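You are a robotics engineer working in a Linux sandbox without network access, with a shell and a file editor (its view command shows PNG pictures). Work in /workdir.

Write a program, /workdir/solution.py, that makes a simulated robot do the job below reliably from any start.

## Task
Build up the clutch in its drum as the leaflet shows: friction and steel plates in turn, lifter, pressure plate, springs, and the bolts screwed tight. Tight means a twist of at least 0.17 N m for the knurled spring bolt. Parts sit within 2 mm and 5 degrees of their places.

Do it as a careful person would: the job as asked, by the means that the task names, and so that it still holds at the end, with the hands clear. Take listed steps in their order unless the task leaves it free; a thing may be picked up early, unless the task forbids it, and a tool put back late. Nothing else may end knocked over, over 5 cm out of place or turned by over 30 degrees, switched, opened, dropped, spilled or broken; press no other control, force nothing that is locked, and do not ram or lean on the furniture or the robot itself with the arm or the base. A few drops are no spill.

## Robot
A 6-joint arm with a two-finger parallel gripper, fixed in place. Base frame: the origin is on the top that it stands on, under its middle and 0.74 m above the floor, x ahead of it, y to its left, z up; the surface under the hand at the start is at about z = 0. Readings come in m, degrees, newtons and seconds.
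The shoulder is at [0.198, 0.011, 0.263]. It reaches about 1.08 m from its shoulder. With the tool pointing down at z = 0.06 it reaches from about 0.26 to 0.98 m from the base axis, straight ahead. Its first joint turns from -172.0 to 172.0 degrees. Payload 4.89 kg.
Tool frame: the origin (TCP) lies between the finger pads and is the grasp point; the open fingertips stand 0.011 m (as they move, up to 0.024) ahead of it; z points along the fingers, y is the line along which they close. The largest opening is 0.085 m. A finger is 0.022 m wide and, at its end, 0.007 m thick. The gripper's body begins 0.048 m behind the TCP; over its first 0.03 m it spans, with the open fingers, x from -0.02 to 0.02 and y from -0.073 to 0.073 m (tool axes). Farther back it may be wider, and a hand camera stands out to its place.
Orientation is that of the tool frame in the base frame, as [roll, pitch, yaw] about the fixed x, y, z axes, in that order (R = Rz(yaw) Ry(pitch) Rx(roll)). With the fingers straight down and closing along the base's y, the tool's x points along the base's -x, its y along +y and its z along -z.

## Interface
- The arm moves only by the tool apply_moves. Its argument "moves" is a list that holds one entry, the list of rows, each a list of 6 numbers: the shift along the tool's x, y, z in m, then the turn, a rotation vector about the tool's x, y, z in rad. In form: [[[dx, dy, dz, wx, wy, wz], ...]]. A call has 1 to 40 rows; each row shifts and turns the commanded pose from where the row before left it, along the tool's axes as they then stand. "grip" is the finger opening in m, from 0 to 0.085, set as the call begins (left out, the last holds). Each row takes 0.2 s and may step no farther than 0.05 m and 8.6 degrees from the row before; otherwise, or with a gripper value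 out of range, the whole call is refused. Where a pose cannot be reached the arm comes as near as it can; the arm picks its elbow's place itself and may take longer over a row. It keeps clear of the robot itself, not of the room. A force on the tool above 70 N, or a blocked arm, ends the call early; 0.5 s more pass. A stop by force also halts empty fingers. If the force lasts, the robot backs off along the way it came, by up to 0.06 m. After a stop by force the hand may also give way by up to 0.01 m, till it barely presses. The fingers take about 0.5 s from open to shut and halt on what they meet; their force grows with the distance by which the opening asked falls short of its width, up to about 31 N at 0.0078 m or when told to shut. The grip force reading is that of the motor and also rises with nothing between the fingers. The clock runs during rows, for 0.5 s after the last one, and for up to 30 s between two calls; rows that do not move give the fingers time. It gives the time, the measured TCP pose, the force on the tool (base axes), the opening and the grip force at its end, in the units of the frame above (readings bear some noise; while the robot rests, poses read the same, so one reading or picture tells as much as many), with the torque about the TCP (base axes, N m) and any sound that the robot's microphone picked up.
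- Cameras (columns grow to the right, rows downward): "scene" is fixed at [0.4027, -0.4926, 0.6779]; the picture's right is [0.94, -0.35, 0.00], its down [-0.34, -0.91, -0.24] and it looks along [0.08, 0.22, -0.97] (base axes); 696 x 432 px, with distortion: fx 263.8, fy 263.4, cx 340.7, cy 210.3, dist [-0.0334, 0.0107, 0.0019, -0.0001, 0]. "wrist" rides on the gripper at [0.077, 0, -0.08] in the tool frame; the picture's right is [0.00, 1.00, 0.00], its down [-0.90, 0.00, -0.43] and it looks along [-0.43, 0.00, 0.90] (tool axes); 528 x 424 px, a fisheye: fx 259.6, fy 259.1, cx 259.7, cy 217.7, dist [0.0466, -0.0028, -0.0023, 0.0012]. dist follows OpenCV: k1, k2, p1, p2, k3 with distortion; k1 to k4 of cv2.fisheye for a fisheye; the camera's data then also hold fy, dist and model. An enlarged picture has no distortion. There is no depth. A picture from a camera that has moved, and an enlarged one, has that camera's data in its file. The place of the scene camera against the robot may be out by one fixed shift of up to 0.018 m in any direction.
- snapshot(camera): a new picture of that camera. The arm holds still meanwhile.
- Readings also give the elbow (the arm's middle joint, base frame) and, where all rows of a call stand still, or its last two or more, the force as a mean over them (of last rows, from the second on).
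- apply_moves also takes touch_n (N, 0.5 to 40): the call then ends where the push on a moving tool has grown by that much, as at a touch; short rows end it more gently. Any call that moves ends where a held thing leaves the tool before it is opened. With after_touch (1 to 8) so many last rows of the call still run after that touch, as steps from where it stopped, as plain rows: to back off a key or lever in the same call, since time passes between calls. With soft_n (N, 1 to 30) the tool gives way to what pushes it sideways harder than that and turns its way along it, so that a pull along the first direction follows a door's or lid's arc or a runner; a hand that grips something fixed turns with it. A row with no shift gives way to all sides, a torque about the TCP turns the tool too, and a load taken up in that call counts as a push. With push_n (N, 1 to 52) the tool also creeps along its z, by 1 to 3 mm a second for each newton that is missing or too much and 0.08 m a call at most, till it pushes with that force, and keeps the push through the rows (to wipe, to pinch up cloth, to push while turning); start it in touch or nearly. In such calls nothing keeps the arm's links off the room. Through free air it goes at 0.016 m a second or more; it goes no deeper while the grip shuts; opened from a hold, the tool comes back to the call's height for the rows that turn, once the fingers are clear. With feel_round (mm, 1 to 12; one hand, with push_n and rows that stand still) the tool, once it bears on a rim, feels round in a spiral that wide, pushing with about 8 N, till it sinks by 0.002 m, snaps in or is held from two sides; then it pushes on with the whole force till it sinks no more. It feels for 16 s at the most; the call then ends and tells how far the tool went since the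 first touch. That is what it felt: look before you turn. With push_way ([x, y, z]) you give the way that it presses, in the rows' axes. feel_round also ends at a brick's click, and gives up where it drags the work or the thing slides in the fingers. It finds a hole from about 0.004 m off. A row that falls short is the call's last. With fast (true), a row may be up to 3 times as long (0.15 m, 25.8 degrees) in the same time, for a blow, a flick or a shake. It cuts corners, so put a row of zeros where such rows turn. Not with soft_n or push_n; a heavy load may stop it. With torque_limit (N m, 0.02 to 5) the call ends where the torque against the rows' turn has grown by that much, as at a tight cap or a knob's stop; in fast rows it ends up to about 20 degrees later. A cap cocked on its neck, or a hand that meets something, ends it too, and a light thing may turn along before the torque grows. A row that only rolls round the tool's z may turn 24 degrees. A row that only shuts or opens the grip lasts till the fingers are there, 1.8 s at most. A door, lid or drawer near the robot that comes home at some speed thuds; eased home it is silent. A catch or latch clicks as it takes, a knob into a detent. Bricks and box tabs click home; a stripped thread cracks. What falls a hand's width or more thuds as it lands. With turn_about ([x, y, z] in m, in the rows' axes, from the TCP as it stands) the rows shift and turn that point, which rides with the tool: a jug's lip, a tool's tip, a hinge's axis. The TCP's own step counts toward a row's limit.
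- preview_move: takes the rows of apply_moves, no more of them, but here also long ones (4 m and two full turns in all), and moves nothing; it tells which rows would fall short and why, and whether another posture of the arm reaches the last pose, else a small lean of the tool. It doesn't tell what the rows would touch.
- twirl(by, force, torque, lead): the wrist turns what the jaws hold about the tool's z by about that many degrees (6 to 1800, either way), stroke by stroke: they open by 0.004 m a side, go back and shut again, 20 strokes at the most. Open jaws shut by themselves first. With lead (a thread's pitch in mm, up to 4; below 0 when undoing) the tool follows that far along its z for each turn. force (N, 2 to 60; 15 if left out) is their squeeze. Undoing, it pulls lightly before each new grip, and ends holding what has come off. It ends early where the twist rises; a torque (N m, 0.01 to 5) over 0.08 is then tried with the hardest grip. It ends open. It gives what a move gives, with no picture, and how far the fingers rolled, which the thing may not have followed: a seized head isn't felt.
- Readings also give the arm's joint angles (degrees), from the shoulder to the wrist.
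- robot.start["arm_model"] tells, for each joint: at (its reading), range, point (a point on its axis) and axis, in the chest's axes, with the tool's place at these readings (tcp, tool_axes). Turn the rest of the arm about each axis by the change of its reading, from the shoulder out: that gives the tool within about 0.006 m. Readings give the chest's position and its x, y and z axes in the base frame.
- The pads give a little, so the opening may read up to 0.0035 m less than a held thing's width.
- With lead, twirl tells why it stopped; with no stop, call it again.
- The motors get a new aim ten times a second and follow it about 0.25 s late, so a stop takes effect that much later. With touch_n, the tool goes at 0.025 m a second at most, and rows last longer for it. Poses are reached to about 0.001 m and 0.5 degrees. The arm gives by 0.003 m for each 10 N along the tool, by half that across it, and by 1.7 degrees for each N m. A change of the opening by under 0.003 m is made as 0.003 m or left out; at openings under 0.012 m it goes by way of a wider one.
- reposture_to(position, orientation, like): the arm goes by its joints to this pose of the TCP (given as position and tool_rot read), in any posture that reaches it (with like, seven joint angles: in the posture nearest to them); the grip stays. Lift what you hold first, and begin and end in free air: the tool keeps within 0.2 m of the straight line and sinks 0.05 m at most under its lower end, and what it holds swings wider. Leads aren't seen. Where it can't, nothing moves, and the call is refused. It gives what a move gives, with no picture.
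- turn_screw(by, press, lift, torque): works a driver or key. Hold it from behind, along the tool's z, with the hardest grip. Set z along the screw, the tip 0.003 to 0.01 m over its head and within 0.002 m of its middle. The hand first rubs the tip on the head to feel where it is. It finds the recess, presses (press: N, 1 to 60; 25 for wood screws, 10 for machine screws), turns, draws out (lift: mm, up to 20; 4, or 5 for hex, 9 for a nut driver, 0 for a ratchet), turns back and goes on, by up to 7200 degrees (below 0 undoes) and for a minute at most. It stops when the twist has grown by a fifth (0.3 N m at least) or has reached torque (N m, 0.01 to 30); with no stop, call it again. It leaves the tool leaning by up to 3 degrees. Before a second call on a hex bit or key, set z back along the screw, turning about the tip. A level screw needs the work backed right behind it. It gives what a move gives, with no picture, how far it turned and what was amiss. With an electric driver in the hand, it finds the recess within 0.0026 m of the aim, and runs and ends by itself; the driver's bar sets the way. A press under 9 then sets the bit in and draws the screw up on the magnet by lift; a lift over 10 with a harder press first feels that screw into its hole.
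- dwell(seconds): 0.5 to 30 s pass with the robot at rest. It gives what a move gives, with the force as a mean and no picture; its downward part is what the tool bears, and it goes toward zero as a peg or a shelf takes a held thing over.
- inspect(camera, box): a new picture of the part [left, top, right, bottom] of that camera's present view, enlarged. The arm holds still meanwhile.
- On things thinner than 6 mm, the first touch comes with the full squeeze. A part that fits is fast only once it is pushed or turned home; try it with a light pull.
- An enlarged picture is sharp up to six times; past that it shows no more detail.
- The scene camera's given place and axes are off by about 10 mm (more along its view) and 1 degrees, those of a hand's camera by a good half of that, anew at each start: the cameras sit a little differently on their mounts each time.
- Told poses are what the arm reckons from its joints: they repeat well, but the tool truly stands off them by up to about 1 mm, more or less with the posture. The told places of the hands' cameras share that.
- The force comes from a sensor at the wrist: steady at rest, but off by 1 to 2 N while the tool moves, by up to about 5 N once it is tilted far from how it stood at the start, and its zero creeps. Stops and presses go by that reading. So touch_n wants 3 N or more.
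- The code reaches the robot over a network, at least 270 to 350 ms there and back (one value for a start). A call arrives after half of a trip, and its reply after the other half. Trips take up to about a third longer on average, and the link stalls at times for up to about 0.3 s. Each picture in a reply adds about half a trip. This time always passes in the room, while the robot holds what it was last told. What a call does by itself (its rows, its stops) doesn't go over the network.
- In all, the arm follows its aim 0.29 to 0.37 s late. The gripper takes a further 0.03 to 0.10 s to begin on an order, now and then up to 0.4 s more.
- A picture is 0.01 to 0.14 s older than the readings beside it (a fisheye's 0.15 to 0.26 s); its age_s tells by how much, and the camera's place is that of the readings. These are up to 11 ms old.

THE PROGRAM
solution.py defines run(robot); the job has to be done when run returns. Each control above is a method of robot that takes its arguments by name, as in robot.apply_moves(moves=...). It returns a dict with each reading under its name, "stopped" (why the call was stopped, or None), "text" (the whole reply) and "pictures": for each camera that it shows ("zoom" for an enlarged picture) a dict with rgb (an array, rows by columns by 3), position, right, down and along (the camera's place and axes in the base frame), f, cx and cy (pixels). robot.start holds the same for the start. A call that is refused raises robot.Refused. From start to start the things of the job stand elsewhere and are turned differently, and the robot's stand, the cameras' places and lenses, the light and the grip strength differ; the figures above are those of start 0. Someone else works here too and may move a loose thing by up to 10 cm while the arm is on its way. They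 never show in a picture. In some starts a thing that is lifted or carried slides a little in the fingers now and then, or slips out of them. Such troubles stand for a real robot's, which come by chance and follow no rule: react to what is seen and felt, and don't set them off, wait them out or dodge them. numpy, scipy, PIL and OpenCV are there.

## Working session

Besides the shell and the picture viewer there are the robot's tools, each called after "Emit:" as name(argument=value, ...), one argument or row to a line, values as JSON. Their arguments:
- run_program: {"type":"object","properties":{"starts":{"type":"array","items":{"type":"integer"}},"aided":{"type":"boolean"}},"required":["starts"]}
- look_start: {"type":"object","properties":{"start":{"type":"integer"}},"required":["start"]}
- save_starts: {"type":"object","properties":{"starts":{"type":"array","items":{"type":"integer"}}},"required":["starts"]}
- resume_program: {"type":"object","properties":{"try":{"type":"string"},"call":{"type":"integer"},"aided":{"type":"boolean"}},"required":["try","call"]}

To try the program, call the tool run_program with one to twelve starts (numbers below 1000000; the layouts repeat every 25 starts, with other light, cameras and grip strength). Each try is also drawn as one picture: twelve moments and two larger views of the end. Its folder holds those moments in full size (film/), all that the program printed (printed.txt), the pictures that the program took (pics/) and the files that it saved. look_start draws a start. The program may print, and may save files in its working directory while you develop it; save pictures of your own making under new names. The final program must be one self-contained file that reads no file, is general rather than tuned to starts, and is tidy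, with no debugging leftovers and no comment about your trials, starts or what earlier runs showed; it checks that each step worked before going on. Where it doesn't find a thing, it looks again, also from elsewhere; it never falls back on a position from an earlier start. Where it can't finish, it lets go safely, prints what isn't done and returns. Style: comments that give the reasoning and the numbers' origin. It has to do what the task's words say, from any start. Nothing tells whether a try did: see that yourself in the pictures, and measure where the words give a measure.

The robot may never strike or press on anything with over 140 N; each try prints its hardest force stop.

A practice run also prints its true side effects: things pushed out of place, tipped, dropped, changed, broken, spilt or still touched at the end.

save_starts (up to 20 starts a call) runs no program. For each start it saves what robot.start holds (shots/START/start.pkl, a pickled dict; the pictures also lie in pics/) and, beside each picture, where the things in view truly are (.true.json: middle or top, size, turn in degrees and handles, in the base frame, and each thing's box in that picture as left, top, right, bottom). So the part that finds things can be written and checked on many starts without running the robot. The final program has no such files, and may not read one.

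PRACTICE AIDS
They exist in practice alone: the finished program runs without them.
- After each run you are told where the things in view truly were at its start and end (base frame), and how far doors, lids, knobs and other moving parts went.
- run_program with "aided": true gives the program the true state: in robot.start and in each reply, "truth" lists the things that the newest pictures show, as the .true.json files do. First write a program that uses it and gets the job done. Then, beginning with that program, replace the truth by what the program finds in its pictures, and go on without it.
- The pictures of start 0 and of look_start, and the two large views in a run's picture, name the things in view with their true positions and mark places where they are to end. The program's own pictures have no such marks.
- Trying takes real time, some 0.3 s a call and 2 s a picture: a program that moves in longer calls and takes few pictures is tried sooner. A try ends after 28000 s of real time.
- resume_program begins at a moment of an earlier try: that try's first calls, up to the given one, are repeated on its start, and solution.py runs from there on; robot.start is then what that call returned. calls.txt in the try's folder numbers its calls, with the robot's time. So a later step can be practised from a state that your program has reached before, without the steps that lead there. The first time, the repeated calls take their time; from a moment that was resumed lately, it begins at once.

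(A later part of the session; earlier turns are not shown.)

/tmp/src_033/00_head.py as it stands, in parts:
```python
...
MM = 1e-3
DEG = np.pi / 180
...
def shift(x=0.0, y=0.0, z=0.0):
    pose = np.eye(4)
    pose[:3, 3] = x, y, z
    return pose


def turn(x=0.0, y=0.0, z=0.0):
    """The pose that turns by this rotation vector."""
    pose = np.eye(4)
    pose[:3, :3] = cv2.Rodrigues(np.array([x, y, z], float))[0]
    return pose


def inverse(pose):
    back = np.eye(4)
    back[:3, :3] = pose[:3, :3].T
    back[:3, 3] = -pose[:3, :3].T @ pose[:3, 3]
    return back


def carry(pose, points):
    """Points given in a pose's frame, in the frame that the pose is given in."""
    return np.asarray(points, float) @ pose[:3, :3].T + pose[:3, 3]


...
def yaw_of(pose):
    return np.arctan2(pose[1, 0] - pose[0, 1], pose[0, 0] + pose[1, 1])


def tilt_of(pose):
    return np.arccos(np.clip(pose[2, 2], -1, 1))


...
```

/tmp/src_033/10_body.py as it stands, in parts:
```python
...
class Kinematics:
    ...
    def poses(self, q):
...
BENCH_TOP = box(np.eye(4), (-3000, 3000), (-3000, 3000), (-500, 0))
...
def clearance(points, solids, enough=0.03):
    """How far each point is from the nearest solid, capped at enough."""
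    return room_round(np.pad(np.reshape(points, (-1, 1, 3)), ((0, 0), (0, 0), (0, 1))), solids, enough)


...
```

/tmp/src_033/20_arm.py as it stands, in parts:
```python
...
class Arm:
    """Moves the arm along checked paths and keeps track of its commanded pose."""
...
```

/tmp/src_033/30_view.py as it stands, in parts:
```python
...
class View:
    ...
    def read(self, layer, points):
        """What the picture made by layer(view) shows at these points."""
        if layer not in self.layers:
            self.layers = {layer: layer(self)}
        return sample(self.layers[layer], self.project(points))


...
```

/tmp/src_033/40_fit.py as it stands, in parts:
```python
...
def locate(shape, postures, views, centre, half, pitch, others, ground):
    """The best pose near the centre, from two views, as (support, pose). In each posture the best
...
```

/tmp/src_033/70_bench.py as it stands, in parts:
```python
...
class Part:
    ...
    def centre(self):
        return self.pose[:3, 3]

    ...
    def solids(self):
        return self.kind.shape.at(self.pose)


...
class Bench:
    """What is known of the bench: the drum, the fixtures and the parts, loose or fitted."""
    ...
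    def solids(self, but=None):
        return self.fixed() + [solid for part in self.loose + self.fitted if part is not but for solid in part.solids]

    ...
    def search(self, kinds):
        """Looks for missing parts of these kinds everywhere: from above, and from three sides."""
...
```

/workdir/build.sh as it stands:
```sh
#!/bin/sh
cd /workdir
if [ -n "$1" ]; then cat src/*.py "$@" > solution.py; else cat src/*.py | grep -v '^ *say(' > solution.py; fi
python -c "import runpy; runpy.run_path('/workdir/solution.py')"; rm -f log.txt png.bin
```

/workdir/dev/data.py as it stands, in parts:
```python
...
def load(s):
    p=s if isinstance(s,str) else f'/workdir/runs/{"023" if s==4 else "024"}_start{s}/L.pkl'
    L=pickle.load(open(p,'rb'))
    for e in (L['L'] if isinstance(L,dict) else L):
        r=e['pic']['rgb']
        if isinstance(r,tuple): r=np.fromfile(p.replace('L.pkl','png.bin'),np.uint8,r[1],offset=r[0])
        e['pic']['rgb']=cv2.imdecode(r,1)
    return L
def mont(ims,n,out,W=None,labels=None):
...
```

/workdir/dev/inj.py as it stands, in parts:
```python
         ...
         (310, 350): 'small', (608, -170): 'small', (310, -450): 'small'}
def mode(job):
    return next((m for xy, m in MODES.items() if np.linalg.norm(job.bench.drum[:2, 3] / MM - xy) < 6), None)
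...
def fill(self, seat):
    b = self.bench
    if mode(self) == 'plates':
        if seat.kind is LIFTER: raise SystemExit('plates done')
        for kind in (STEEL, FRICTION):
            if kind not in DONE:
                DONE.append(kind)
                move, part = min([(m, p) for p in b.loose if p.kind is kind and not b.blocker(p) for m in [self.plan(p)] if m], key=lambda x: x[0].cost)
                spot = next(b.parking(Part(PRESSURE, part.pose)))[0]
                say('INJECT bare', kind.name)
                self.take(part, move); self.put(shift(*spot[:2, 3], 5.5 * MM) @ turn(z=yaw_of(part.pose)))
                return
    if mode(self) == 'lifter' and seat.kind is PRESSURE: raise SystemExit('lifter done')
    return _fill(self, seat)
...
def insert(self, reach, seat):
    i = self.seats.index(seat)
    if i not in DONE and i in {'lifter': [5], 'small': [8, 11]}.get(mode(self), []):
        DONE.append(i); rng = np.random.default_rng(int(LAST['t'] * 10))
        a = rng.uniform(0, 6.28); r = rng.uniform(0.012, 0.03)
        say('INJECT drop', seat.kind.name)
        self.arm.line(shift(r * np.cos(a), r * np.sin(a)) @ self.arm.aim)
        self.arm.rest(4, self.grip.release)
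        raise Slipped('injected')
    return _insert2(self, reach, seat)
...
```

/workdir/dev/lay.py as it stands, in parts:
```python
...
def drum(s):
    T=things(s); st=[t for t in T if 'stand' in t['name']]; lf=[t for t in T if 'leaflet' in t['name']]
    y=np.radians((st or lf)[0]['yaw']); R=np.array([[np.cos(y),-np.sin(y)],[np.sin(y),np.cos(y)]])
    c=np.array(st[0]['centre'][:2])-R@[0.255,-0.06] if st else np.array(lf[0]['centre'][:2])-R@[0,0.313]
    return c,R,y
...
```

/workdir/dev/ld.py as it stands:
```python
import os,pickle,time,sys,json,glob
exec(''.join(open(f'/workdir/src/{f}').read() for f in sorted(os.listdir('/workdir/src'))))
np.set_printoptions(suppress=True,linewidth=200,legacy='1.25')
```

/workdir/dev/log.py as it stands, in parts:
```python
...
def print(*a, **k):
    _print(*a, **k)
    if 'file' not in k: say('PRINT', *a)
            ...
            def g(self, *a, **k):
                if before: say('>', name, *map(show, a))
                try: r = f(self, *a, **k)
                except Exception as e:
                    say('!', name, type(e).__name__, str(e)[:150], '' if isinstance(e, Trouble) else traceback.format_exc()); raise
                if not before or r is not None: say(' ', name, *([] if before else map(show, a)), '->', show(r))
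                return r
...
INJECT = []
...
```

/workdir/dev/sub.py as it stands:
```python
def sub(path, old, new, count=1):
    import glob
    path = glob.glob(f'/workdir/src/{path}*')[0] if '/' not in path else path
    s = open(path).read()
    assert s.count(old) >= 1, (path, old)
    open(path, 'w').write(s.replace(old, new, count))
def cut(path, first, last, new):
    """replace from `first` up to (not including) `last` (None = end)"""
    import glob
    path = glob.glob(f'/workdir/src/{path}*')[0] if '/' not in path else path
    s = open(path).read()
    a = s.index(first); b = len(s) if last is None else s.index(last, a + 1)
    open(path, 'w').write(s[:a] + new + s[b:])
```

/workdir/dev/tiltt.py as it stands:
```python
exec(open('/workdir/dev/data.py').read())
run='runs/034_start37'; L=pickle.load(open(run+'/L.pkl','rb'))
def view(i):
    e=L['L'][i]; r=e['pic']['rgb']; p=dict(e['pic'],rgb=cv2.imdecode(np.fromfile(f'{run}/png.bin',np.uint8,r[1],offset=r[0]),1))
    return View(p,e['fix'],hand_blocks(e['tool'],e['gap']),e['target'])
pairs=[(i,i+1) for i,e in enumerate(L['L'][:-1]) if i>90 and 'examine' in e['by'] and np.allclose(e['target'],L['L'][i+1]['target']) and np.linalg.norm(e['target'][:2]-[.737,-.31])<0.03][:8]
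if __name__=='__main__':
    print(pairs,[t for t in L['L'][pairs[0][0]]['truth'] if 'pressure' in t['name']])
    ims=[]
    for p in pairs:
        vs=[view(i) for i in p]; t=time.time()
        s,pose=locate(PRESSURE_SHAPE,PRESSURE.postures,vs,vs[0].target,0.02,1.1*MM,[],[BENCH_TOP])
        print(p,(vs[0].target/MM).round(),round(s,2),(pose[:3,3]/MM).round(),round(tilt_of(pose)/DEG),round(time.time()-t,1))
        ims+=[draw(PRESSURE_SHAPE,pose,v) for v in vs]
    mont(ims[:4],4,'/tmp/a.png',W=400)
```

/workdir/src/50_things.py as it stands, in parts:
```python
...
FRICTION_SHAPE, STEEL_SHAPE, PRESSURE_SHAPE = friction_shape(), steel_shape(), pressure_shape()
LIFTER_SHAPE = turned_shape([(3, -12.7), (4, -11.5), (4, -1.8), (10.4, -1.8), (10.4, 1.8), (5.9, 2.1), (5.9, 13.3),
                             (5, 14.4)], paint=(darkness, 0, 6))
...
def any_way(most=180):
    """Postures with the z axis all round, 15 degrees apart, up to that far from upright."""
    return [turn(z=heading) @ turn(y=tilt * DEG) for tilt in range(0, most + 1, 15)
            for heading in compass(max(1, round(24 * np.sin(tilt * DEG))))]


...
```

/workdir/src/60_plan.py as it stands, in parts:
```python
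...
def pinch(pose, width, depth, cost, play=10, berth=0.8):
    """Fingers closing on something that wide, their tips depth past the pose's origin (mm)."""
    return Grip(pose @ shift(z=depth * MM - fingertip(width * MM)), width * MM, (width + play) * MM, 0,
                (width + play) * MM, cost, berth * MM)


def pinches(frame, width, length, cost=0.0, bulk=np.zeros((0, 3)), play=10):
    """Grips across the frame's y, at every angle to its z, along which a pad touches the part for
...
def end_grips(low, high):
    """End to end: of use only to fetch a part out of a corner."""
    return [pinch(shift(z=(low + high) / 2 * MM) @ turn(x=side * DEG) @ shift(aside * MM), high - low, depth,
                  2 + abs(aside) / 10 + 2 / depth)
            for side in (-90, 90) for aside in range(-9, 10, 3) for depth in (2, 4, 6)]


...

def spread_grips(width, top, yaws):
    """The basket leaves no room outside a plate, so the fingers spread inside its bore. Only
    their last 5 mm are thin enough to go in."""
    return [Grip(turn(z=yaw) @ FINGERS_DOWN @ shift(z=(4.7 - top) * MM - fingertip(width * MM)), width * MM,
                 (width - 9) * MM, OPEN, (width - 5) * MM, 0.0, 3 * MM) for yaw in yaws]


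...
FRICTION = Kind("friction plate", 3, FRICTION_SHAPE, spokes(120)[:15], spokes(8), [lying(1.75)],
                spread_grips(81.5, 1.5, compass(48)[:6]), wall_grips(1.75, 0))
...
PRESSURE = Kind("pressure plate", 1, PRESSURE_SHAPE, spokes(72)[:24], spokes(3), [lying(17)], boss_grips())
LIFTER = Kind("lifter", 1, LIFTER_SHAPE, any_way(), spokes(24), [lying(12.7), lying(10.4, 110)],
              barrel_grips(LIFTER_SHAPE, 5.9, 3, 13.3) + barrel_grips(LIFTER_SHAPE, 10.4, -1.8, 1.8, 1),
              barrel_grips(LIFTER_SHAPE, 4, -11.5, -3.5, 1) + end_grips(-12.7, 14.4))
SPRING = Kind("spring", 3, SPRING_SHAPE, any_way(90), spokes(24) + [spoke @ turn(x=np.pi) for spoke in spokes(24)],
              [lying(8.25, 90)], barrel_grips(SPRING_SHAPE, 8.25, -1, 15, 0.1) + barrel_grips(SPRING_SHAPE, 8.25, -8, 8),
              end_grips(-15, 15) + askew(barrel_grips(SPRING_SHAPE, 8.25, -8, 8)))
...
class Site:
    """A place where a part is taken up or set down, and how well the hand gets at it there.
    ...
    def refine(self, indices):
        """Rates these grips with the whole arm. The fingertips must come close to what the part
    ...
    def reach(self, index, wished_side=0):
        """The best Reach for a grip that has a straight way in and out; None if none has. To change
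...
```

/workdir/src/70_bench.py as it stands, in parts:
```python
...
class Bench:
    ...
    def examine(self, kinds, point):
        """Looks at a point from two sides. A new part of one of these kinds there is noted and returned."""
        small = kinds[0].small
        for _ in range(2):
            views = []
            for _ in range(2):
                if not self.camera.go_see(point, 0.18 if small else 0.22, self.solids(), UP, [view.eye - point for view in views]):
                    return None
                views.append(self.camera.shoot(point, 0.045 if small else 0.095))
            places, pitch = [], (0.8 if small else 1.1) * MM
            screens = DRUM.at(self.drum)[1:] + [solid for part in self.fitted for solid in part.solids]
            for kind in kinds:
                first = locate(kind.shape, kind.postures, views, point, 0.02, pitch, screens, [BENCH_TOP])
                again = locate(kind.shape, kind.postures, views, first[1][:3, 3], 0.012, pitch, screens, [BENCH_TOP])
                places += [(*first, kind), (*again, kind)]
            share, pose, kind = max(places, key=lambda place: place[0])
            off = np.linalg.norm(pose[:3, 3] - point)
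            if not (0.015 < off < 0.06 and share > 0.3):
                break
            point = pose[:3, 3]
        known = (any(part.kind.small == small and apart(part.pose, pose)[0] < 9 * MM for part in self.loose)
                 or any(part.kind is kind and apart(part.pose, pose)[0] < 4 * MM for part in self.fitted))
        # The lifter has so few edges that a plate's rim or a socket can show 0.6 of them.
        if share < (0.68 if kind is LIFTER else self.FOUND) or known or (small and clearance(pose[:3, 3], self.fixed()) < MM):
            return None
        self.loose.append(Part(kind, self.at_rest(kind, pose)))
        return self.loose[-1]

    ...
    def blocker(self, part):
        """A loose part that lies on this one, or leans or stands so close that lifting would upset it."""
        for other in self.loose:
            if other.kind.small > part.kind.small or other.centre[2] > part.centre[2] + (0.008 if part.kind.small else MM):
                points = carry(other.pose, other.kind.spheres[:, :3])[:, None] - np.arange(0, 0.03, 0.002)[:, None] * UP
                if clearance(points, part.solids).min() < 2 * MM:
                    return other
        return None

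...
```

View /tmp/a.png

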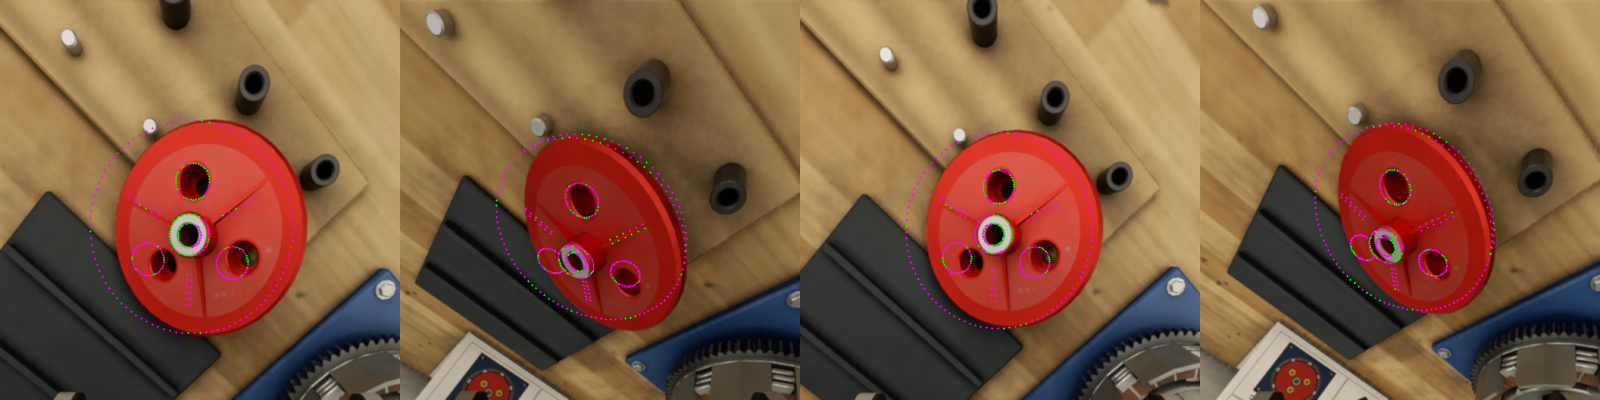

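```bash
cd /workdir; export OMP_NUM_THREADS=1; cat > /tmp/t2.py <<'E'
__name__='x'
exec(open('/workdir/dev/tiltt.py').read())
for p in pairs:
    vs=[view(i) for i in p]; t=time.time(); out=[]
    s,pose=locate(PRESSURE_SHAPE,PRESSURE.postures,vs,vs[0].target,0.02,1.1*MM,[],[BENCH_TOP])
    for k in range(2):
        post=[way@turn(z=yaw_of(pose)-yaw_of(way)) for way in any_way(45)]
        s,pose=locate(PRESSURE_SHAPE,post,vs,pose[:3,3],0.02,1.1*MM,[],[BENCH_TOP]); out.append((round(s,2),(pose[:3,3]/MM).round(),round(tilt_of(pose)/DEG)))
    print(p,out,round(time.time()-t,1))
E
python /tmp/t2.py
```

```text
(94, 95) [(0.73, array([ 737., -310.,   32.]), 23), (0.73, array([ 737., -310.,   32.]), 23)] 2.0
(96, 97) [(0.72, array([ 737., -310.,   32.]), 23), (0.72, array([ 737., -310.,   32.]), 23)] 1.9
(110, 111) [(0.7, array([ 737., -310.,   32.]), 23), (0.7, array([ 737., -310.,   32.]), 23)] 2.1
(112, 113) [(0.68, array([ 737., -310.,   33.]), 23), (0.68, array([ 737., -310.,   33.]), 23)] 2.1
(126, 127) [(0.54, array([ 737., -310.,   33.]), 22), (0.54, array([ 737., -310.,   33.]), 22)] 2.0
(128, 129) [(0.71, array([ 737., -310.,   32.]), 23), (0.71, array([ 737., -310.,   32.]), 23)] 2.0
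(142, 143) [(0.7, array([ 737., -310.,   32.]), 23), (0.71, array([ 737., -310.,   33.]), 23)] 2.1
(159, 160) [(0.7, array([ 737., -310.,   33.]), 23), (0.7, array([ 737., -310.,   33.]), 23)] 2.1
```

```bash
cd /workdir; export OMP_NUM_THREADS=1; python - <<'E'
exec(open('dev/sub.py').read())
sub('70',"""                again = locate(kind.shape, kind.postures, views, first[1][:3, 3], 0.012, pitch, screens, [BENCH_TOP])
                places += [(*first, kind), (*again, kind)]
""","""                again = locate(kind.shape, kind.postures, views, first[1][:3, 3], 0.012, pitch, screens, [BENCH_TOP])
                if not small and again[0] < self.FOUND:
                    # A plate that has fallen may lie at a slant.
                    slants = [way @ turn(z=yaw_of(again[1]) - yaw_of(way)) for way in any_way(75)]
                    again = locate(kind.shape, slants, views, again[1][:3, 3], 0.02, pitch, screens, [BENCH_TOP])
                places += [(*first, kind), (*again, kind)]
""")
sub('70',"""            if other.kind.small > part.kind.small or other.centre[2] > part.centre[2] + (0.008 if part.kind.small else MM):
""","""            on_top = other.centre[2] > part.centre[2] + (0.008 if part.kind.small else MM)
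            if on_top or other.kind.small > part.kind.small and carry(inverse(part.pose), other.centre)[2] > -0.008:
""")
E
./build.sh dev/log.py; for s in 49 48 31; do grep -A6 "INJECT drop" runs/034_start$s/log.txt | grep examine | cut -c1-200; done
python - <<'E'
exec(open('/workdir/dev/data.py').read())
import re
ims=[]
for s in (49,48,31):
    run=f'runs/034_start{s}'; L=pickle.load(open(run+'/L.pkl','rb'))
    t=open(run+'/log.txt').read(); i=int(re.search(r'p(\d+) INJECT drop',t).group(1))
    for k in (i+1,i+2):
        r=L['L'][k]['pic']['rgb']; ims.append(cv2.imdecode(np.fromfile(f'{run}/png.bin',np.uint8,r[1],offset=r[0]),1))
mont(ims[::2]+ims[1::2],3,'/tmp/a.png',W=420)
E
```

```text
880 c350 p114   examine [lifter] [277.8 491.2  58.9] -> lifter(280.1 484.5 49.8 y-121 t110){err [-0.4 -0.3 -0.6] y-37 t111}
880 c359 p102   examine [lifter] [ 539.2 -290.8   58.9] -> lifter(561.1 -281.3 50.3 y-16 t110){err [-0.  -0.6 -0. ] y78 t111}
754 c318 p92   examine [lifter] [526.3 -74.4  58.9] -> lifter(540.9 -67.5 50.6 y-16 t111){err [ 0.8 -0.8  0.2] y-59 t112}
```

View /tmp/a.png

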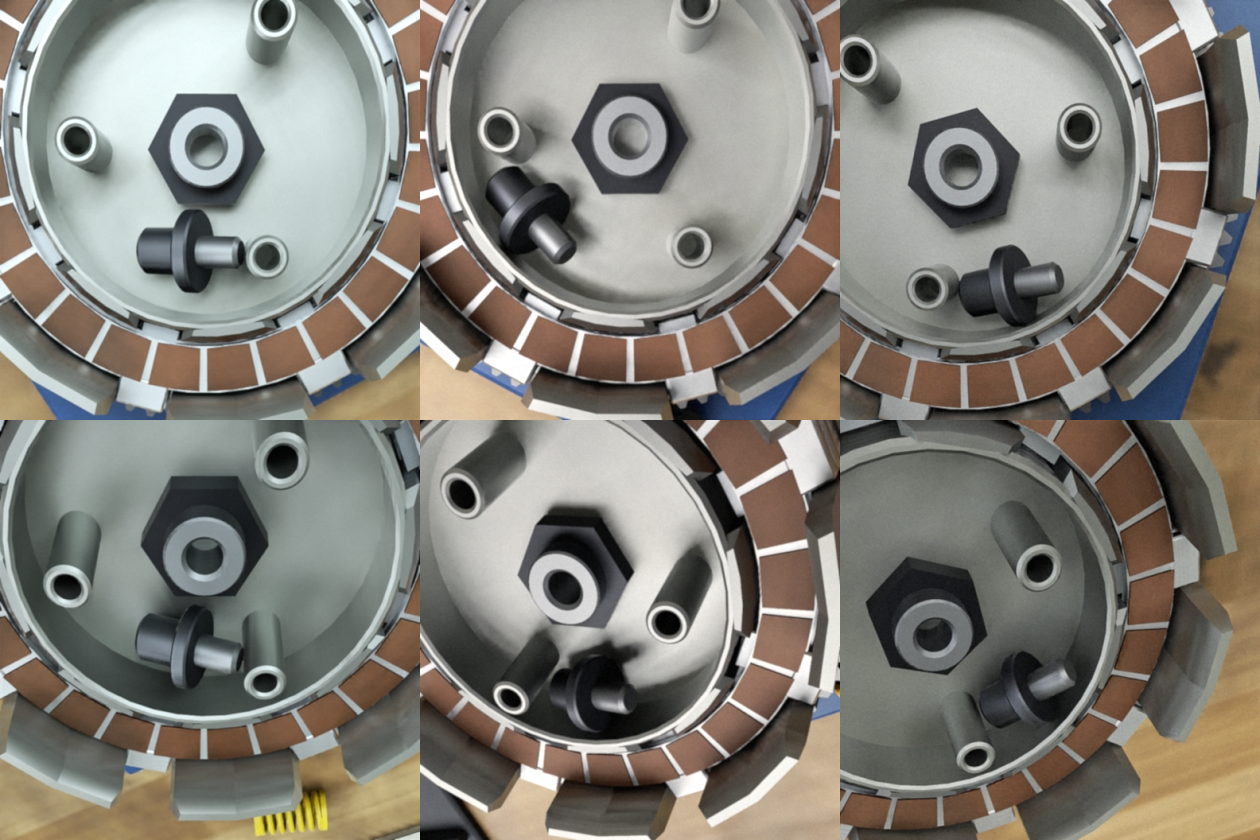

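```bash
cd /workdir; export OMP_NUM_THREADS=1; cat > /tmp/well.py <<'E'
exec(open('/workdir/dev/data.py').read())
class R: start=pickle.load(open('shots/6/start.pkl','rb'))
arm=Arm(R); L=pickle.load(open('runs/034_start31/L.pkl','rb')); b=Bench(arm,None); b.drum,b.leaflet=L['drum'],L['leaflet']
b.fitted=[Part(FRICTION,b.drum@shift(z=52.5*MM))]
rng=np.random.default_rng(1); poses=[]
for s in (49,48,31):
    M=pickle.load(open(f'runs/034_start{s}/L.pkl','rb'))
    p=[p for e in M['L'] for n,p,f in e['parts'] if n=='lifter' and p[2,3]>0.04] or [p for n,p,f in M['parts'] if n=='lifter']
    poses.append(b.drum@inverse(M['drum'])@p[-1])
while len(poses)<30:
    p=b.drum@turn(z=rng.uniform(0,7))@shift(rng.uniform(18,34)*MM,0,40*MM)@turn(z=rng.uniform(0,7))@LIFTER.rests[1]
    if clearance(carry(p,LIFTER_SHAPE.edges[:,:3]),b.solids()).min()>0: poses.append(p)
def rim(play,skews=(0,)):
    return [pinch(turn(x=side*DEG)@shift(a*MM),3.6,-6.5,2+abs(a)/10,play)._replace(skew=turn(x=k*DEG)) for side in (-90,90) for a in range(-9,10,3) for k in skews]
sets=dict(old=LIFTER.all_grips,rim10=rim(10),rim5=rim(5),rimskew=rim(7,(0,20,-20)),stem5=pinches(shift(z=-7.5*MM),8,8,1,LIFTER_SHAPE.edges,5),end5=[g._replace(entry=g.width+4*MM) for g in end_grips(-12.7,14.4)])
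for n,G in sets.items():
    out=''; t=time.time()
    for p in poses:
        s=Site(arm,LIFTER,p,G,b.solids(),[],taking=True,seat=True); s.refine(np.arange(len(G)))
        c=s.cost.min(1); ok=any(s.reach(i) for i in np.argsort(c)[:np.isfinite(c).sum()][:10])
        out+='#' if ok else '.'
    print(f'{n:8}',out,round(time.time()-t),flush=True)
E
timeout 550 python /tmp/well.py
```

```text
Traceback (most recent call last):
  File "/tmp/well.py", line 8, in <module>
    p=[p for e in M['L'] for n,p,f in e['parts'] if n=='lifter' and p[2,3]>0.04] or [p for n,p,f in M['parts'] if n=='lifter']
                                      ~^^^^^^^^^
KeyError: 'parts'
```

```bash
cd /workdir; export OMP_NUM_THREADS=1; sed -i "s/in e\['parts'\]/in e.get('parts',[])/" /tmp/well.py; timeout 550 python /tmp/well.py
```

```text
old      .............................. 6
rim10    #..##.##..#####.......#.#...## 1
rim5     #..#####.######..#..#.######## 1
rimskew  ############################## 2
stem5    .#............................ 2
end5     .............................. 1
```

```bash
cd /workdir; export OMP_NUM_THREADS=1; python - <<'E'
exec(open('dev/sub.py').read())
sub('60',"def spread_grips(width",'''def flange_grips():
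    """Of a lifter that has fallen into the hub, only the flange's rim stands out. It is pinched by its
    faces, which lean by 20 degrees till the pads set them upright."""
    rims = [turn(x=side * DEG) @ shift(aside * MM, 0, -8.5 * MM) for side in (-90, 90) for aside in range(-9, 10, 3)]
    return [pinch(rim, 3.6, 2, 3 + abs(rim[0, 3]) / 0.01, 7)._replace(skew=rim @ turn(x=angle * DEG) @ inverse(rim))
            for rim in rims for angle in (0, 20, -20)]


def spread_grips(width''')
sub('60',"+ end_grips(-12.7, 14.4))","+ end_grips(-12.7, 14.4) + flange_grips())")
sub('/tmp/well.py',"sets=dict(old=LIFTER.all_grips,","sets=dict(new=LIFTER.all_grips) or dict(")
cut('dev/inj.py',"MODES =","def mode","""MODES = {(608, 241): 'pressure', (450, 310): 'pressure', (573, -134): 'plates', (260, 500): 'lifter', (550, -310): 'lifter', (538, -99): 'lifter',
         (310, 350): 'plates', (310, -450): 'plates'}
""")
sub('dev/inj.py',"    if mode(self) == 'lifter' and seat.kind is PRESSURE: raise SystemExit('lifter done')","    if seat.kind is SPRING: raise Exception('enough')")
sub('dev/inj.py',"raise SystemExit('plates done')","raise Exception('enough')")
sub('dev/inj.py',"{'lifter': [5], 'small': [8, 11]}","{'lifter': [5, 6], 'pressure': [6]}")
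sub('dev/inj.py',"r = rng.uniform(0.012, 0.03)","r = rng.uniform(0.012, 0.03) if i == 5 else rng.uniform(0.02, 0.12)\n        if i == 6: a = yaw_of(self.bench.leaflet) - rng.uniform(0, 3.14)")
E
./build.sh dev/log.py dev/inj.py; python /tmp/well.py; python dev/mock.py runs/033_start38 runs/033_start35 | uniq | cut -c1-400
```

```text
new      #..###############.########### 9
runs/033_start38 undone 0 t 1553 flips 9 cpu 74 MB 152 low[-1, -1, -1, -1] | *lif(367 -116 19 t0) 1.0 w12 10/10 | *spr(170 45 8 t90) 4.4 w16 30/30 | *bol(233 -19 20 t90) 2.0 w24 10/10
runs/033_start35 undone 0 t 1433 flips 2 cpu 37 MB 152 low[1, 1, 1, 1] | *ste(238 -59 15 t0) 2.9 w13 6/6 | *lif(487 -652 30 t0) 1.0 w12 20/20
```

```bash
cd /workdir && ls && wc -l src/*.py && cat build.sh && cat dev/inj.py
```

```text
build.sh
dev
grid.py
mont.py
pics
runs
shots
solution.py
src
start0
tab.py
   126 src/00_head.py
   256 src/10_body.py
   199 src/20_arm.py
   257 src/30_view.py
   241 src/40_fit.py
   199 src/50_things.py
   226 src/60_plan.py
   327 src/70_bench.py
   462 src/80_job.py
  2293 total
#!/bin/sh
cd /workdir
if [ -n "$1" ]; then cat src/*.py "$@" > solution.py; else cat src/*.py | grep -v '^ *say(' > solution.py; fi
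python -c "import runpy; runpy.run_path('/workdir/solution.py')"; rm -f log.txt png.bin

# ---- practice-only injections
MODES = {(608, 241): 'pressure', (450, 310): 'pressure', (573, -134): 'plates', (260, 500): 'lifter', (550, -310): 'lifter', (538, -99): 'lifter',
         (310, 350): 'plates', (310, -450): 'plates'}
def mode(job):
    return next((m for xy, m in MODES.items() if np.linalg.norm(job.bench.drum[:2, 3] / MM - xy) < 6), None)
_fill, DONE = Job.fill, []
def fill(self, seat):
    b = self.bench
    if mode(self) == 'plates':
        if seat.kind is LIFTER: raise Exception('enough')
        for kind in (STEEL, FRICTION):
            if kind not in DONE:
                DONE.append(kind)
                move, part = min([(m, p) for p in b.loose if p.kind is kind and not b.blocker(p) for m in [self.plan(p)] if m], key=lambda x: x[0].cost)
                spot = next(b.parking(Part(PRESSURE, part.pose)))[0]
                say('INJECT bare', kind.name)
                self.take(part, move); self.put(shift(*spot[:2, 3], 5.5 * MM) @ turn(z=yaw_of(part.pose)))
                return
    if seat.kind is SPRING: raise Exception('enough')
    return _fill(self, seat)
Job.fill = fill
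_insert2 = Job.insert
def insert(self, reach, seat):
    i = self.seats.index(seat)
    if i not in DONE and i in {'lifter': [5, 6], 'pressure': [6]}.get(mode(self), []):
        DONE.append(i); rng = np.random.default_rng(int(LAST['t'] * 10))
        a = rng.uniform(0, 6.28); r = rng.uniform(0.012, 0.03) if i == 5 else rng.uniform(0.02, 0.12)
        if i == 6: a = yaw_of(self.bench.leaflet) - rng.uniform(0, 3.14)
        say('INJECT drop', seat.kind.name)
        self.arm.line(shift(r * np.cos(a), r * np.sin(a)) @ self.arm.aim)
        self.arm.rest(4, self.grip.release)
        raise Slipped('injected')
    return _insert2(self, reach, seat)
Job.insert = insert
```

```bash
cd /workdir && ./build.sh dev/log.py dev/inj.py && cat src/60_plan.py
```

```text
# ------------------------------------------------------------------------------ grips and plans

# pose: the tool in the part's frame. width: the gap at which the fingers meet the part. entry, squeeze
# and release: the gaps asked for on the way in, to take hold, and to let go. berth: the least room
# that the hand needs. skew: how the tool stands turned from its pose till the fingers square the part up.
Grip = namedtuple("Grip", "pose width entry squeeze release cost berth skew", defaults=[np.eye(4)])
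# A tool pose at a part, the wrist's side, and the direction of the straight way out.
Reach = namedtuple("Reach", "cost tool side way")
Move = namedtuple("Move", "cost grip pick place")
RUN_IN = 45 * MM


def pinch(pose, width, depth, cost, play=10, berth=0.8):
    """Fingers closing on something that wide, their tips depth past the pose's origin (mm)."""
    return Grip(pose @ shift(z=depth * MM - fingertip(width * MM)), width * MM, (width + play) * MM, 0,
                (width + play) * MM, cost, berth * MM)


def pinches(frame, width, length, cost=0.0, bulk=np.zeros((0, 3)), play=10):
    """Grips across the frame's y, at every angle to its z, along which a pad touches the part for
    at most that length (mm). The more of that line lies well within the pad, the less the part
    can swivel. The fingers keep clear of the points in bulk."""
    line = np.linspace(-length / 2, length / 2, 15)[:, None] * UP * MM
    grips = []
    for pitch, aside, depth in itertools.product(compass(36), range(-9, 10, 3), (1.5, 3, 4.5, 7, 10)):
        pose = turn(y=pitch) @ shift(aside * MM)
        x, _, z = carry(inverse(pose), line).T / MM
        held = ramp(np.minimum(11 - abs(x), depth - z), 0, 3.5).mean()
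        x, y, z = carry(inverse(frame @ pose), bulk[:, :3]).T / MM
        in_the_way = (abs(abs(y) - width / 2 - 9.1) < 9) & (abs(x) < 12) & (z < depth + 1)
        if held > 0.3 and not in_the_way.any():
            grips.append(pinch(frame @ pose, width, depth, cost + 0.6 / held, play))
    return grips


def barrel_grips(shape, radius, low, high, cost=0.0):
    return pinches(shift(z=(low + high) / 2 * MM), 2 * radius, high - low, cost, shape.edges)


def end_grips(low, high):
    """End to end: of use only to fetch a part out of a corner."""
    return [pinch(shift(z=(low + high) / 2 * MM) @ turn(x=side * DEG) @ shift(aside * MM), high - low, depth,
                  2 + abs(aside) / 10 + 2 / depth)
            for side in (-90, 90) for aside in range(-9, 10, 3) for depth in (2, 4, 6)]


def askew(grips):
    """Closing pads swing a lying cylinder into line, so the hand may also come at it slantwise."""
    return [grip._replace(skew=turn(x=angle * DEG), entry=grip.entry + abs(angle) / 2 * MM, cost=grip.cost + abs(angle) / 30)
            for grip in grips if grip.cost < 1.35 for angle in (-33, -17, 17, 33)]


def flange_grips():
    """Of a lifter that has fallen into the hub, only the flange's rim stands out. It is pinched by its
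    faces, which lean by 20 degrees till the pads set them upright."""
    rims = [turn(x=side * DEG) @ shift(aside * MM, 0, -8.5 * MM) for side in (-90, 90) for aside in range(-9, 10, 3)]
    return [pinch(rim, 3.6, 2, 3 + abs(rim[0, 3]) / 0.01, 7)._replace(skew=rim @ turn(x=angle * DEG) @ inverse(rim))
            for rim in rims for angle in (0, 20, -20)]


def spread_grips(width, top, yaws):
    """The basket leaves no room outside a plate, so the fingers spread inside its bore. Only
    their last 5 mm are thin enough to go in."""
    return [Grip(turn(z=yaw) @ FINGERS_DOWN @ shift(z=(4.7 - top) * MM - fingertip(width * MM)), width * MM,
                 (width - 9) * MM, OPEN, (width - 5) * MM, 0.0, 3 * MM) for yaw in yaws]


def wall_grips(underside, slant):
    """A plate pinched by its 13 mm wall, between two tabs or teeth. The inner pad bears on the bore
    with its two edges alone, and both must reach below the plate: that allows a lean of 14 degrees.
    On a bare top, the fingertips have to go right down to the plate's underside; a plate as thin
    as the steel ones is then caught only by the pads' corners, with the hand at a slant."""
    wall = turn(z=22.5 * DEG) @ shift(y=55.3 * MM) @ FINGERS_DOWN
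    corners = [shift(z=underside * MM) @ turn(y=angle * DEG) @ shift(np.sign(angle) * 10.5 * MM) for angle in {slant, -slant}]
    return ([pinch(wall @ side @ turn(y=lean * DEG), 13.3, 4.6 + abs(lean) / 30, 1.5 + (lean / 15) ** 4, 14, 0.3)
             for side in spokes(2) for lean in (0, 6, -6, 10, -10, 14, -14)]
            + [pinch(wall @ side @ corner, 13.3, 0, 4, 7, -2) for side in spokes(2) for corner in corners])


def boss_grips():
    """The pressure plate is held by its boss, clear of its face and of the ribs that run up to it."""
    bulk = np.vstack([copies(polyline([(12, 0, 8), (32, 0, 4)]), spokes(3, first=np.pi))]
                     + [circle(radius, 0.5) for radius in (16, 24)])
    return [grip for spoke in spokes(12)[:4] for grip in pinches(spoke @ shift(z=10 * MM), 24.2, 10, 0, bulk, 12)]


class Kind:
    """A kind of part. postures: those to look for; same: the turns that leave it looking the same;
    rests: how it lies on a flat top; grips: those to fit it with; fetch: more grips, with which a
    part that lies awkwardly is first laid somewhere better."""

    def __init__(self, name, count, shape, postures, same, rests, grips, fetch=()):
        self.name, self.count, self.shape, self.postures = name, count, shape, postures
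        self.same, self.rests, self.grips, self.all_grips = np.array(same), rests, grips, grips + list(fetch)
        self.size = np.linalg.norm(shape.edges[:, :3], axis=1).max()
        self.small = self.size < 0.04
        self.spheres = np.pad(shape.edges[::len(shape.edges) // 60, :3], ((0, 0), (0, 1)))

    def agrees(self, seen, seat):
        """Whether a part seen in this pose is in that seat. Within a seat's own play and the error of
        sight it can only be fully home; one that hangs on something is 8 mm higher or more."""
        tilt = min(tilt_of(seen @ same) for same in self.same)
        far, slant = (4.5, 10) if self.small else (2.3, 2.5)
        return apart(seen, seat)[0] < far * MM and tilt < slant * DEG


def lying(height, tilt=0):
    return shift(z=height * MM) @ turn(y=tilt * DEG)


FRICTION = Kind("friction plate", 3, FRICTION_SHAPE, spokes(120)[:15], spokes(8), [lying(1.75)],
                spread_grips(81.5, 1.5, compass(48)[:6]), wall_grips(1.75, 0))
# The flat backs of the pads on two teeth square a steel plate up.
STEEL = Kind("steel plate", 2, STEEL_SHAPE, spokes(120)[:15], spokes(8), [lying(1)],
             spread_grips(77, 1, [0]), wall_grips(1, 50))
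PRESSURE = Kind("pressure plate", 1, PRESSURE_SHAPE, spokes(72)[:24], spokes(3), [lying(17)], boss_grips())
LIFTER = Kind("lifter", 1, LIFTER_SHAPE, any_way(), spokes(24), [lying(12.7), lying(10.4, 110)],
              barrel_grips(LIFTER_SHAPE, 5.9, 3, 13.3) + barrel_grips(LIFTER_SHAPE, 10.4, -1.8, 1.8, 1),
              barrel_grips(LIFTER_SHAPE, 4, -11.5, -3.5, 1) + end_grips(-12.7, 14.4) + flange_grips())
SPRING = Kind("spring", 3, SPRING_SHAPE, any_way(90), spokes(24) + [spoke @ turn(x=np.pi) for spoke in spokes(24)],
              [lying(8.25, 90)], barrel_grips(SPRING_SHAPE, 8.25, -1, 15, 0.1) + barrel_grips(SPRING_SHAPE, 8.25, -8, 8),
              end_grips(-15, 15) + askew(barrel_grips(SPRING_SHAPE, 8.25, -8, 8)))
BOLT = Kind("bolt", 3, BOLT_SHAPE, any_way(), spokes(24), [lying(12, 90)], barrel_grips(BOLT_SHAPE, 12, -5.4, 4.8),
            barrel_grips(BOLT_SHAPE, 2.85, -25, -9, 1.5) + end_grips(-27, 6))
KINDS = [FRICTION, STEEL, PRESSURE, SPRING, BOLT, LIFTER]


class Site:
    """A place where a part is taken up or set down, and how well the hand gets at it there.
    cost (grips x ways to hold the hand) is a first, hopeful rating till refine is called. Reaches
    like those that have failed cost more. At a seat there is no room to spare, and the only way in
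    and out is the upright one."""

    def __init__(self, arm, kind, pose, grips, solids, failed, taking=False, seat=False):
        self.arm, self.kind, self.grips, self.solids, self.failed, self.seat = arm, kind, grips, solids, failed, seat
        self.refined = np.zeros(len(grips), bool)
        self.gaps = np.array([max(grip.entry, grip.width) if taking else grip.release for grip in grips])
        self.berths = np.array([min(grip.berth, 0.8 * MM) if seat else grip.berth for grip in grips])
        self.sides = np.repeat([1, -1], len(kind.same))
        self.frames = pose @ np.tile(kind.same, (2, 1, 1))
        self.hands = np.array([grip.skew @ grip.pose if taking else grip.pose for grip in grips])
        # Best is an upright hand whose fingers close level, with no joint near its limit.
        tipped, upward = (self.hands[:, :3, axis] @ self.frames[:, 2, :3].T for axis in (1, 2))
        lean = np.arccos(-upward.clip(-1, 1))
        self.cost = np.where(lean < 68 * DEG, 0.3 * (lean / (50 * DEG)) ** 4 + 2 * abs(tipped) + 0.4 * (self.sides < 0), np.inf)
        widths = np.array([grip.width for grip in grips])
        for width in set(widths):
            live = np.argwhere(np.isfinite(self.cost) & (widths == width)[:, None])
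            for batch in np.array_split(live, len(live) // 8000 + 1):
                self.cost[tuple(batch.T)] += self.rough_cost(*batch.T, width)

    def tools(self, indices, ways):
        return self.frames[ways] @ self.hands[indices]

    def rough_cost(self, indices, ways, width):
        """Rates grips of one width by the joints, the fingertips and some of the hand's body."""
        tools, kin = self.tools(indices, ways), self.arm.kin
        cost = np.nan_to_num(0.5 * ramp(kin.spare(kin.joints(tools, self.sides[ways])), 12 * DEG, 0), nan=np.inf)
        for failed in self.failed:
            here = (np.linalg.norm((tools - failed.tool)[:, :3, 3], axis=1) < 0.02) & (self.sides[ways] == failed.side)
            cost += 0.6 * here * sum(ramp(tools[:, :3, axis] @ failed.tool[:3, axis], 0.85, 1) for axis in (0, 2))
        tips = np.array([(x * PAD_HALF_WIDTH, y * (width / 2 + 3.5 * MM * (1 + back)), fingertip(width), 0)
                         for x, y, back in CORNERS])
        for spheres in (tips, HAND_BODY[1::4]):
            live = np.flatnonzero(np.isfinite(cost))
            room = room_round(place_spheres(tools[live], spheres), self.solids, 5 * MM)
            cost[live[room < self.berths[indices[live]]]] = np.inf
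        return cost

    def room(self, tools, sides, gap):
        return self.arm.room(tools, self.arm.kin.joints(tools, sides), gap, self.solids, enough=5 * MM)

    def refine(self, indices):
        """Rates these grips with the whole arm. The fingertips must come close to what the part
        lies on, so the room to spare at their sides is judged 4 mm higher."""
        fresh = np.isin(np.arange(len(self.grips)), indices) & ~self.refined
        self.refined |= fresh
        for gap in set(self.gaps[fresh]):
            live = np.nonzero(np.isfinite(self.cost) & (fresh & (self.gaps == gap))[:, None])
            room, higher = (self.room(shift(z=up) @ self.tools(*live), self.sides[live[1]], gap) for up in (0, 4 * MM))
            self.cost[live] += np.where(np.minimum(room, higher) < self.berths[live[0]], np.inf,
                                        1.5 * ramp(higher, 5 * MM, 0) ** 2 + 0.7 * ramp(room, 1.5 * MM, 0))

    def reach(self, index, wished_side=0):
        """The best Reach for a grip that has a straight way in and out; None if none has. To change
        its side the wrist is held high and level, from where a load that slips would fall far."""
        self.refine([index])
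        cost = self.cost[index] + 0.9 * (self.sides == -wished_side)
        load = place_spheres(inverse(self.grips[index].pose)[None], self.kind.spheres)[0]
        for which in np.argsort(cost)[:np.isfinite(cost).sum()][:4]:
            tool, side = self.tools(index, which), self.sides[which]
            back = -tool[:3, 2]
            for way in unit([UP] if self.seat else [UP, UP + back, back] + [back + at[:3, 0] / 2 for at in spokes(6)]):
                poses = np.array([shift(*way * out) @ tool for out in np.linspace(0, RUN_IN, 10)])
                # Neither the hand nor the part may come closer to anything than it is at the site.
                hand = self.room(poses, side, self.gaps[index])
                part = room_round(place_spheres(poses, load), [] if self.seat else self.solids)
                if hand.min() > min(hand[0], 3 * MM) - 0.5 * MM and part.min() > min(part[0], 0) - 0.5 * MM:
                    return Reach(cost[which], tool, side, way)
        return None


def plan_move(pick, place):
    """The cheapest Move between two sites, or None. Grips are tried in the order of their first rating."""
    own = np.array([grip.cost for grip in pick.grips])

    def totals():
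        return own + pick.cost.min(1) + place.cost.min(1)

    hoped, best = totals(), Move(np.inf, None, None, None)
    order = np.argsort(hoped)[:np.isfinite(hoped).sum()]
    for first in range(0, len(order), 40):
        batch = order[first:first + 40]
        if hoped[batch[0]] > best.cost - 0.15:
            break
        pick.refine(batch)
        place.refine(batch[totals()[batch] < best.cost])
        for index in batch[np.argsort(totals()[batch])]:
            if totals()[index] < best.cost:
                there = place.reach(index)
                here = there and pick.reach(index, there.side)
                if here and own[index] + here.cost + there.cost < best.cost:
                    best = Move(own[index] + here.cost + there.cost, pick.grips[index], here, there)
    return best if best.grip else None
```

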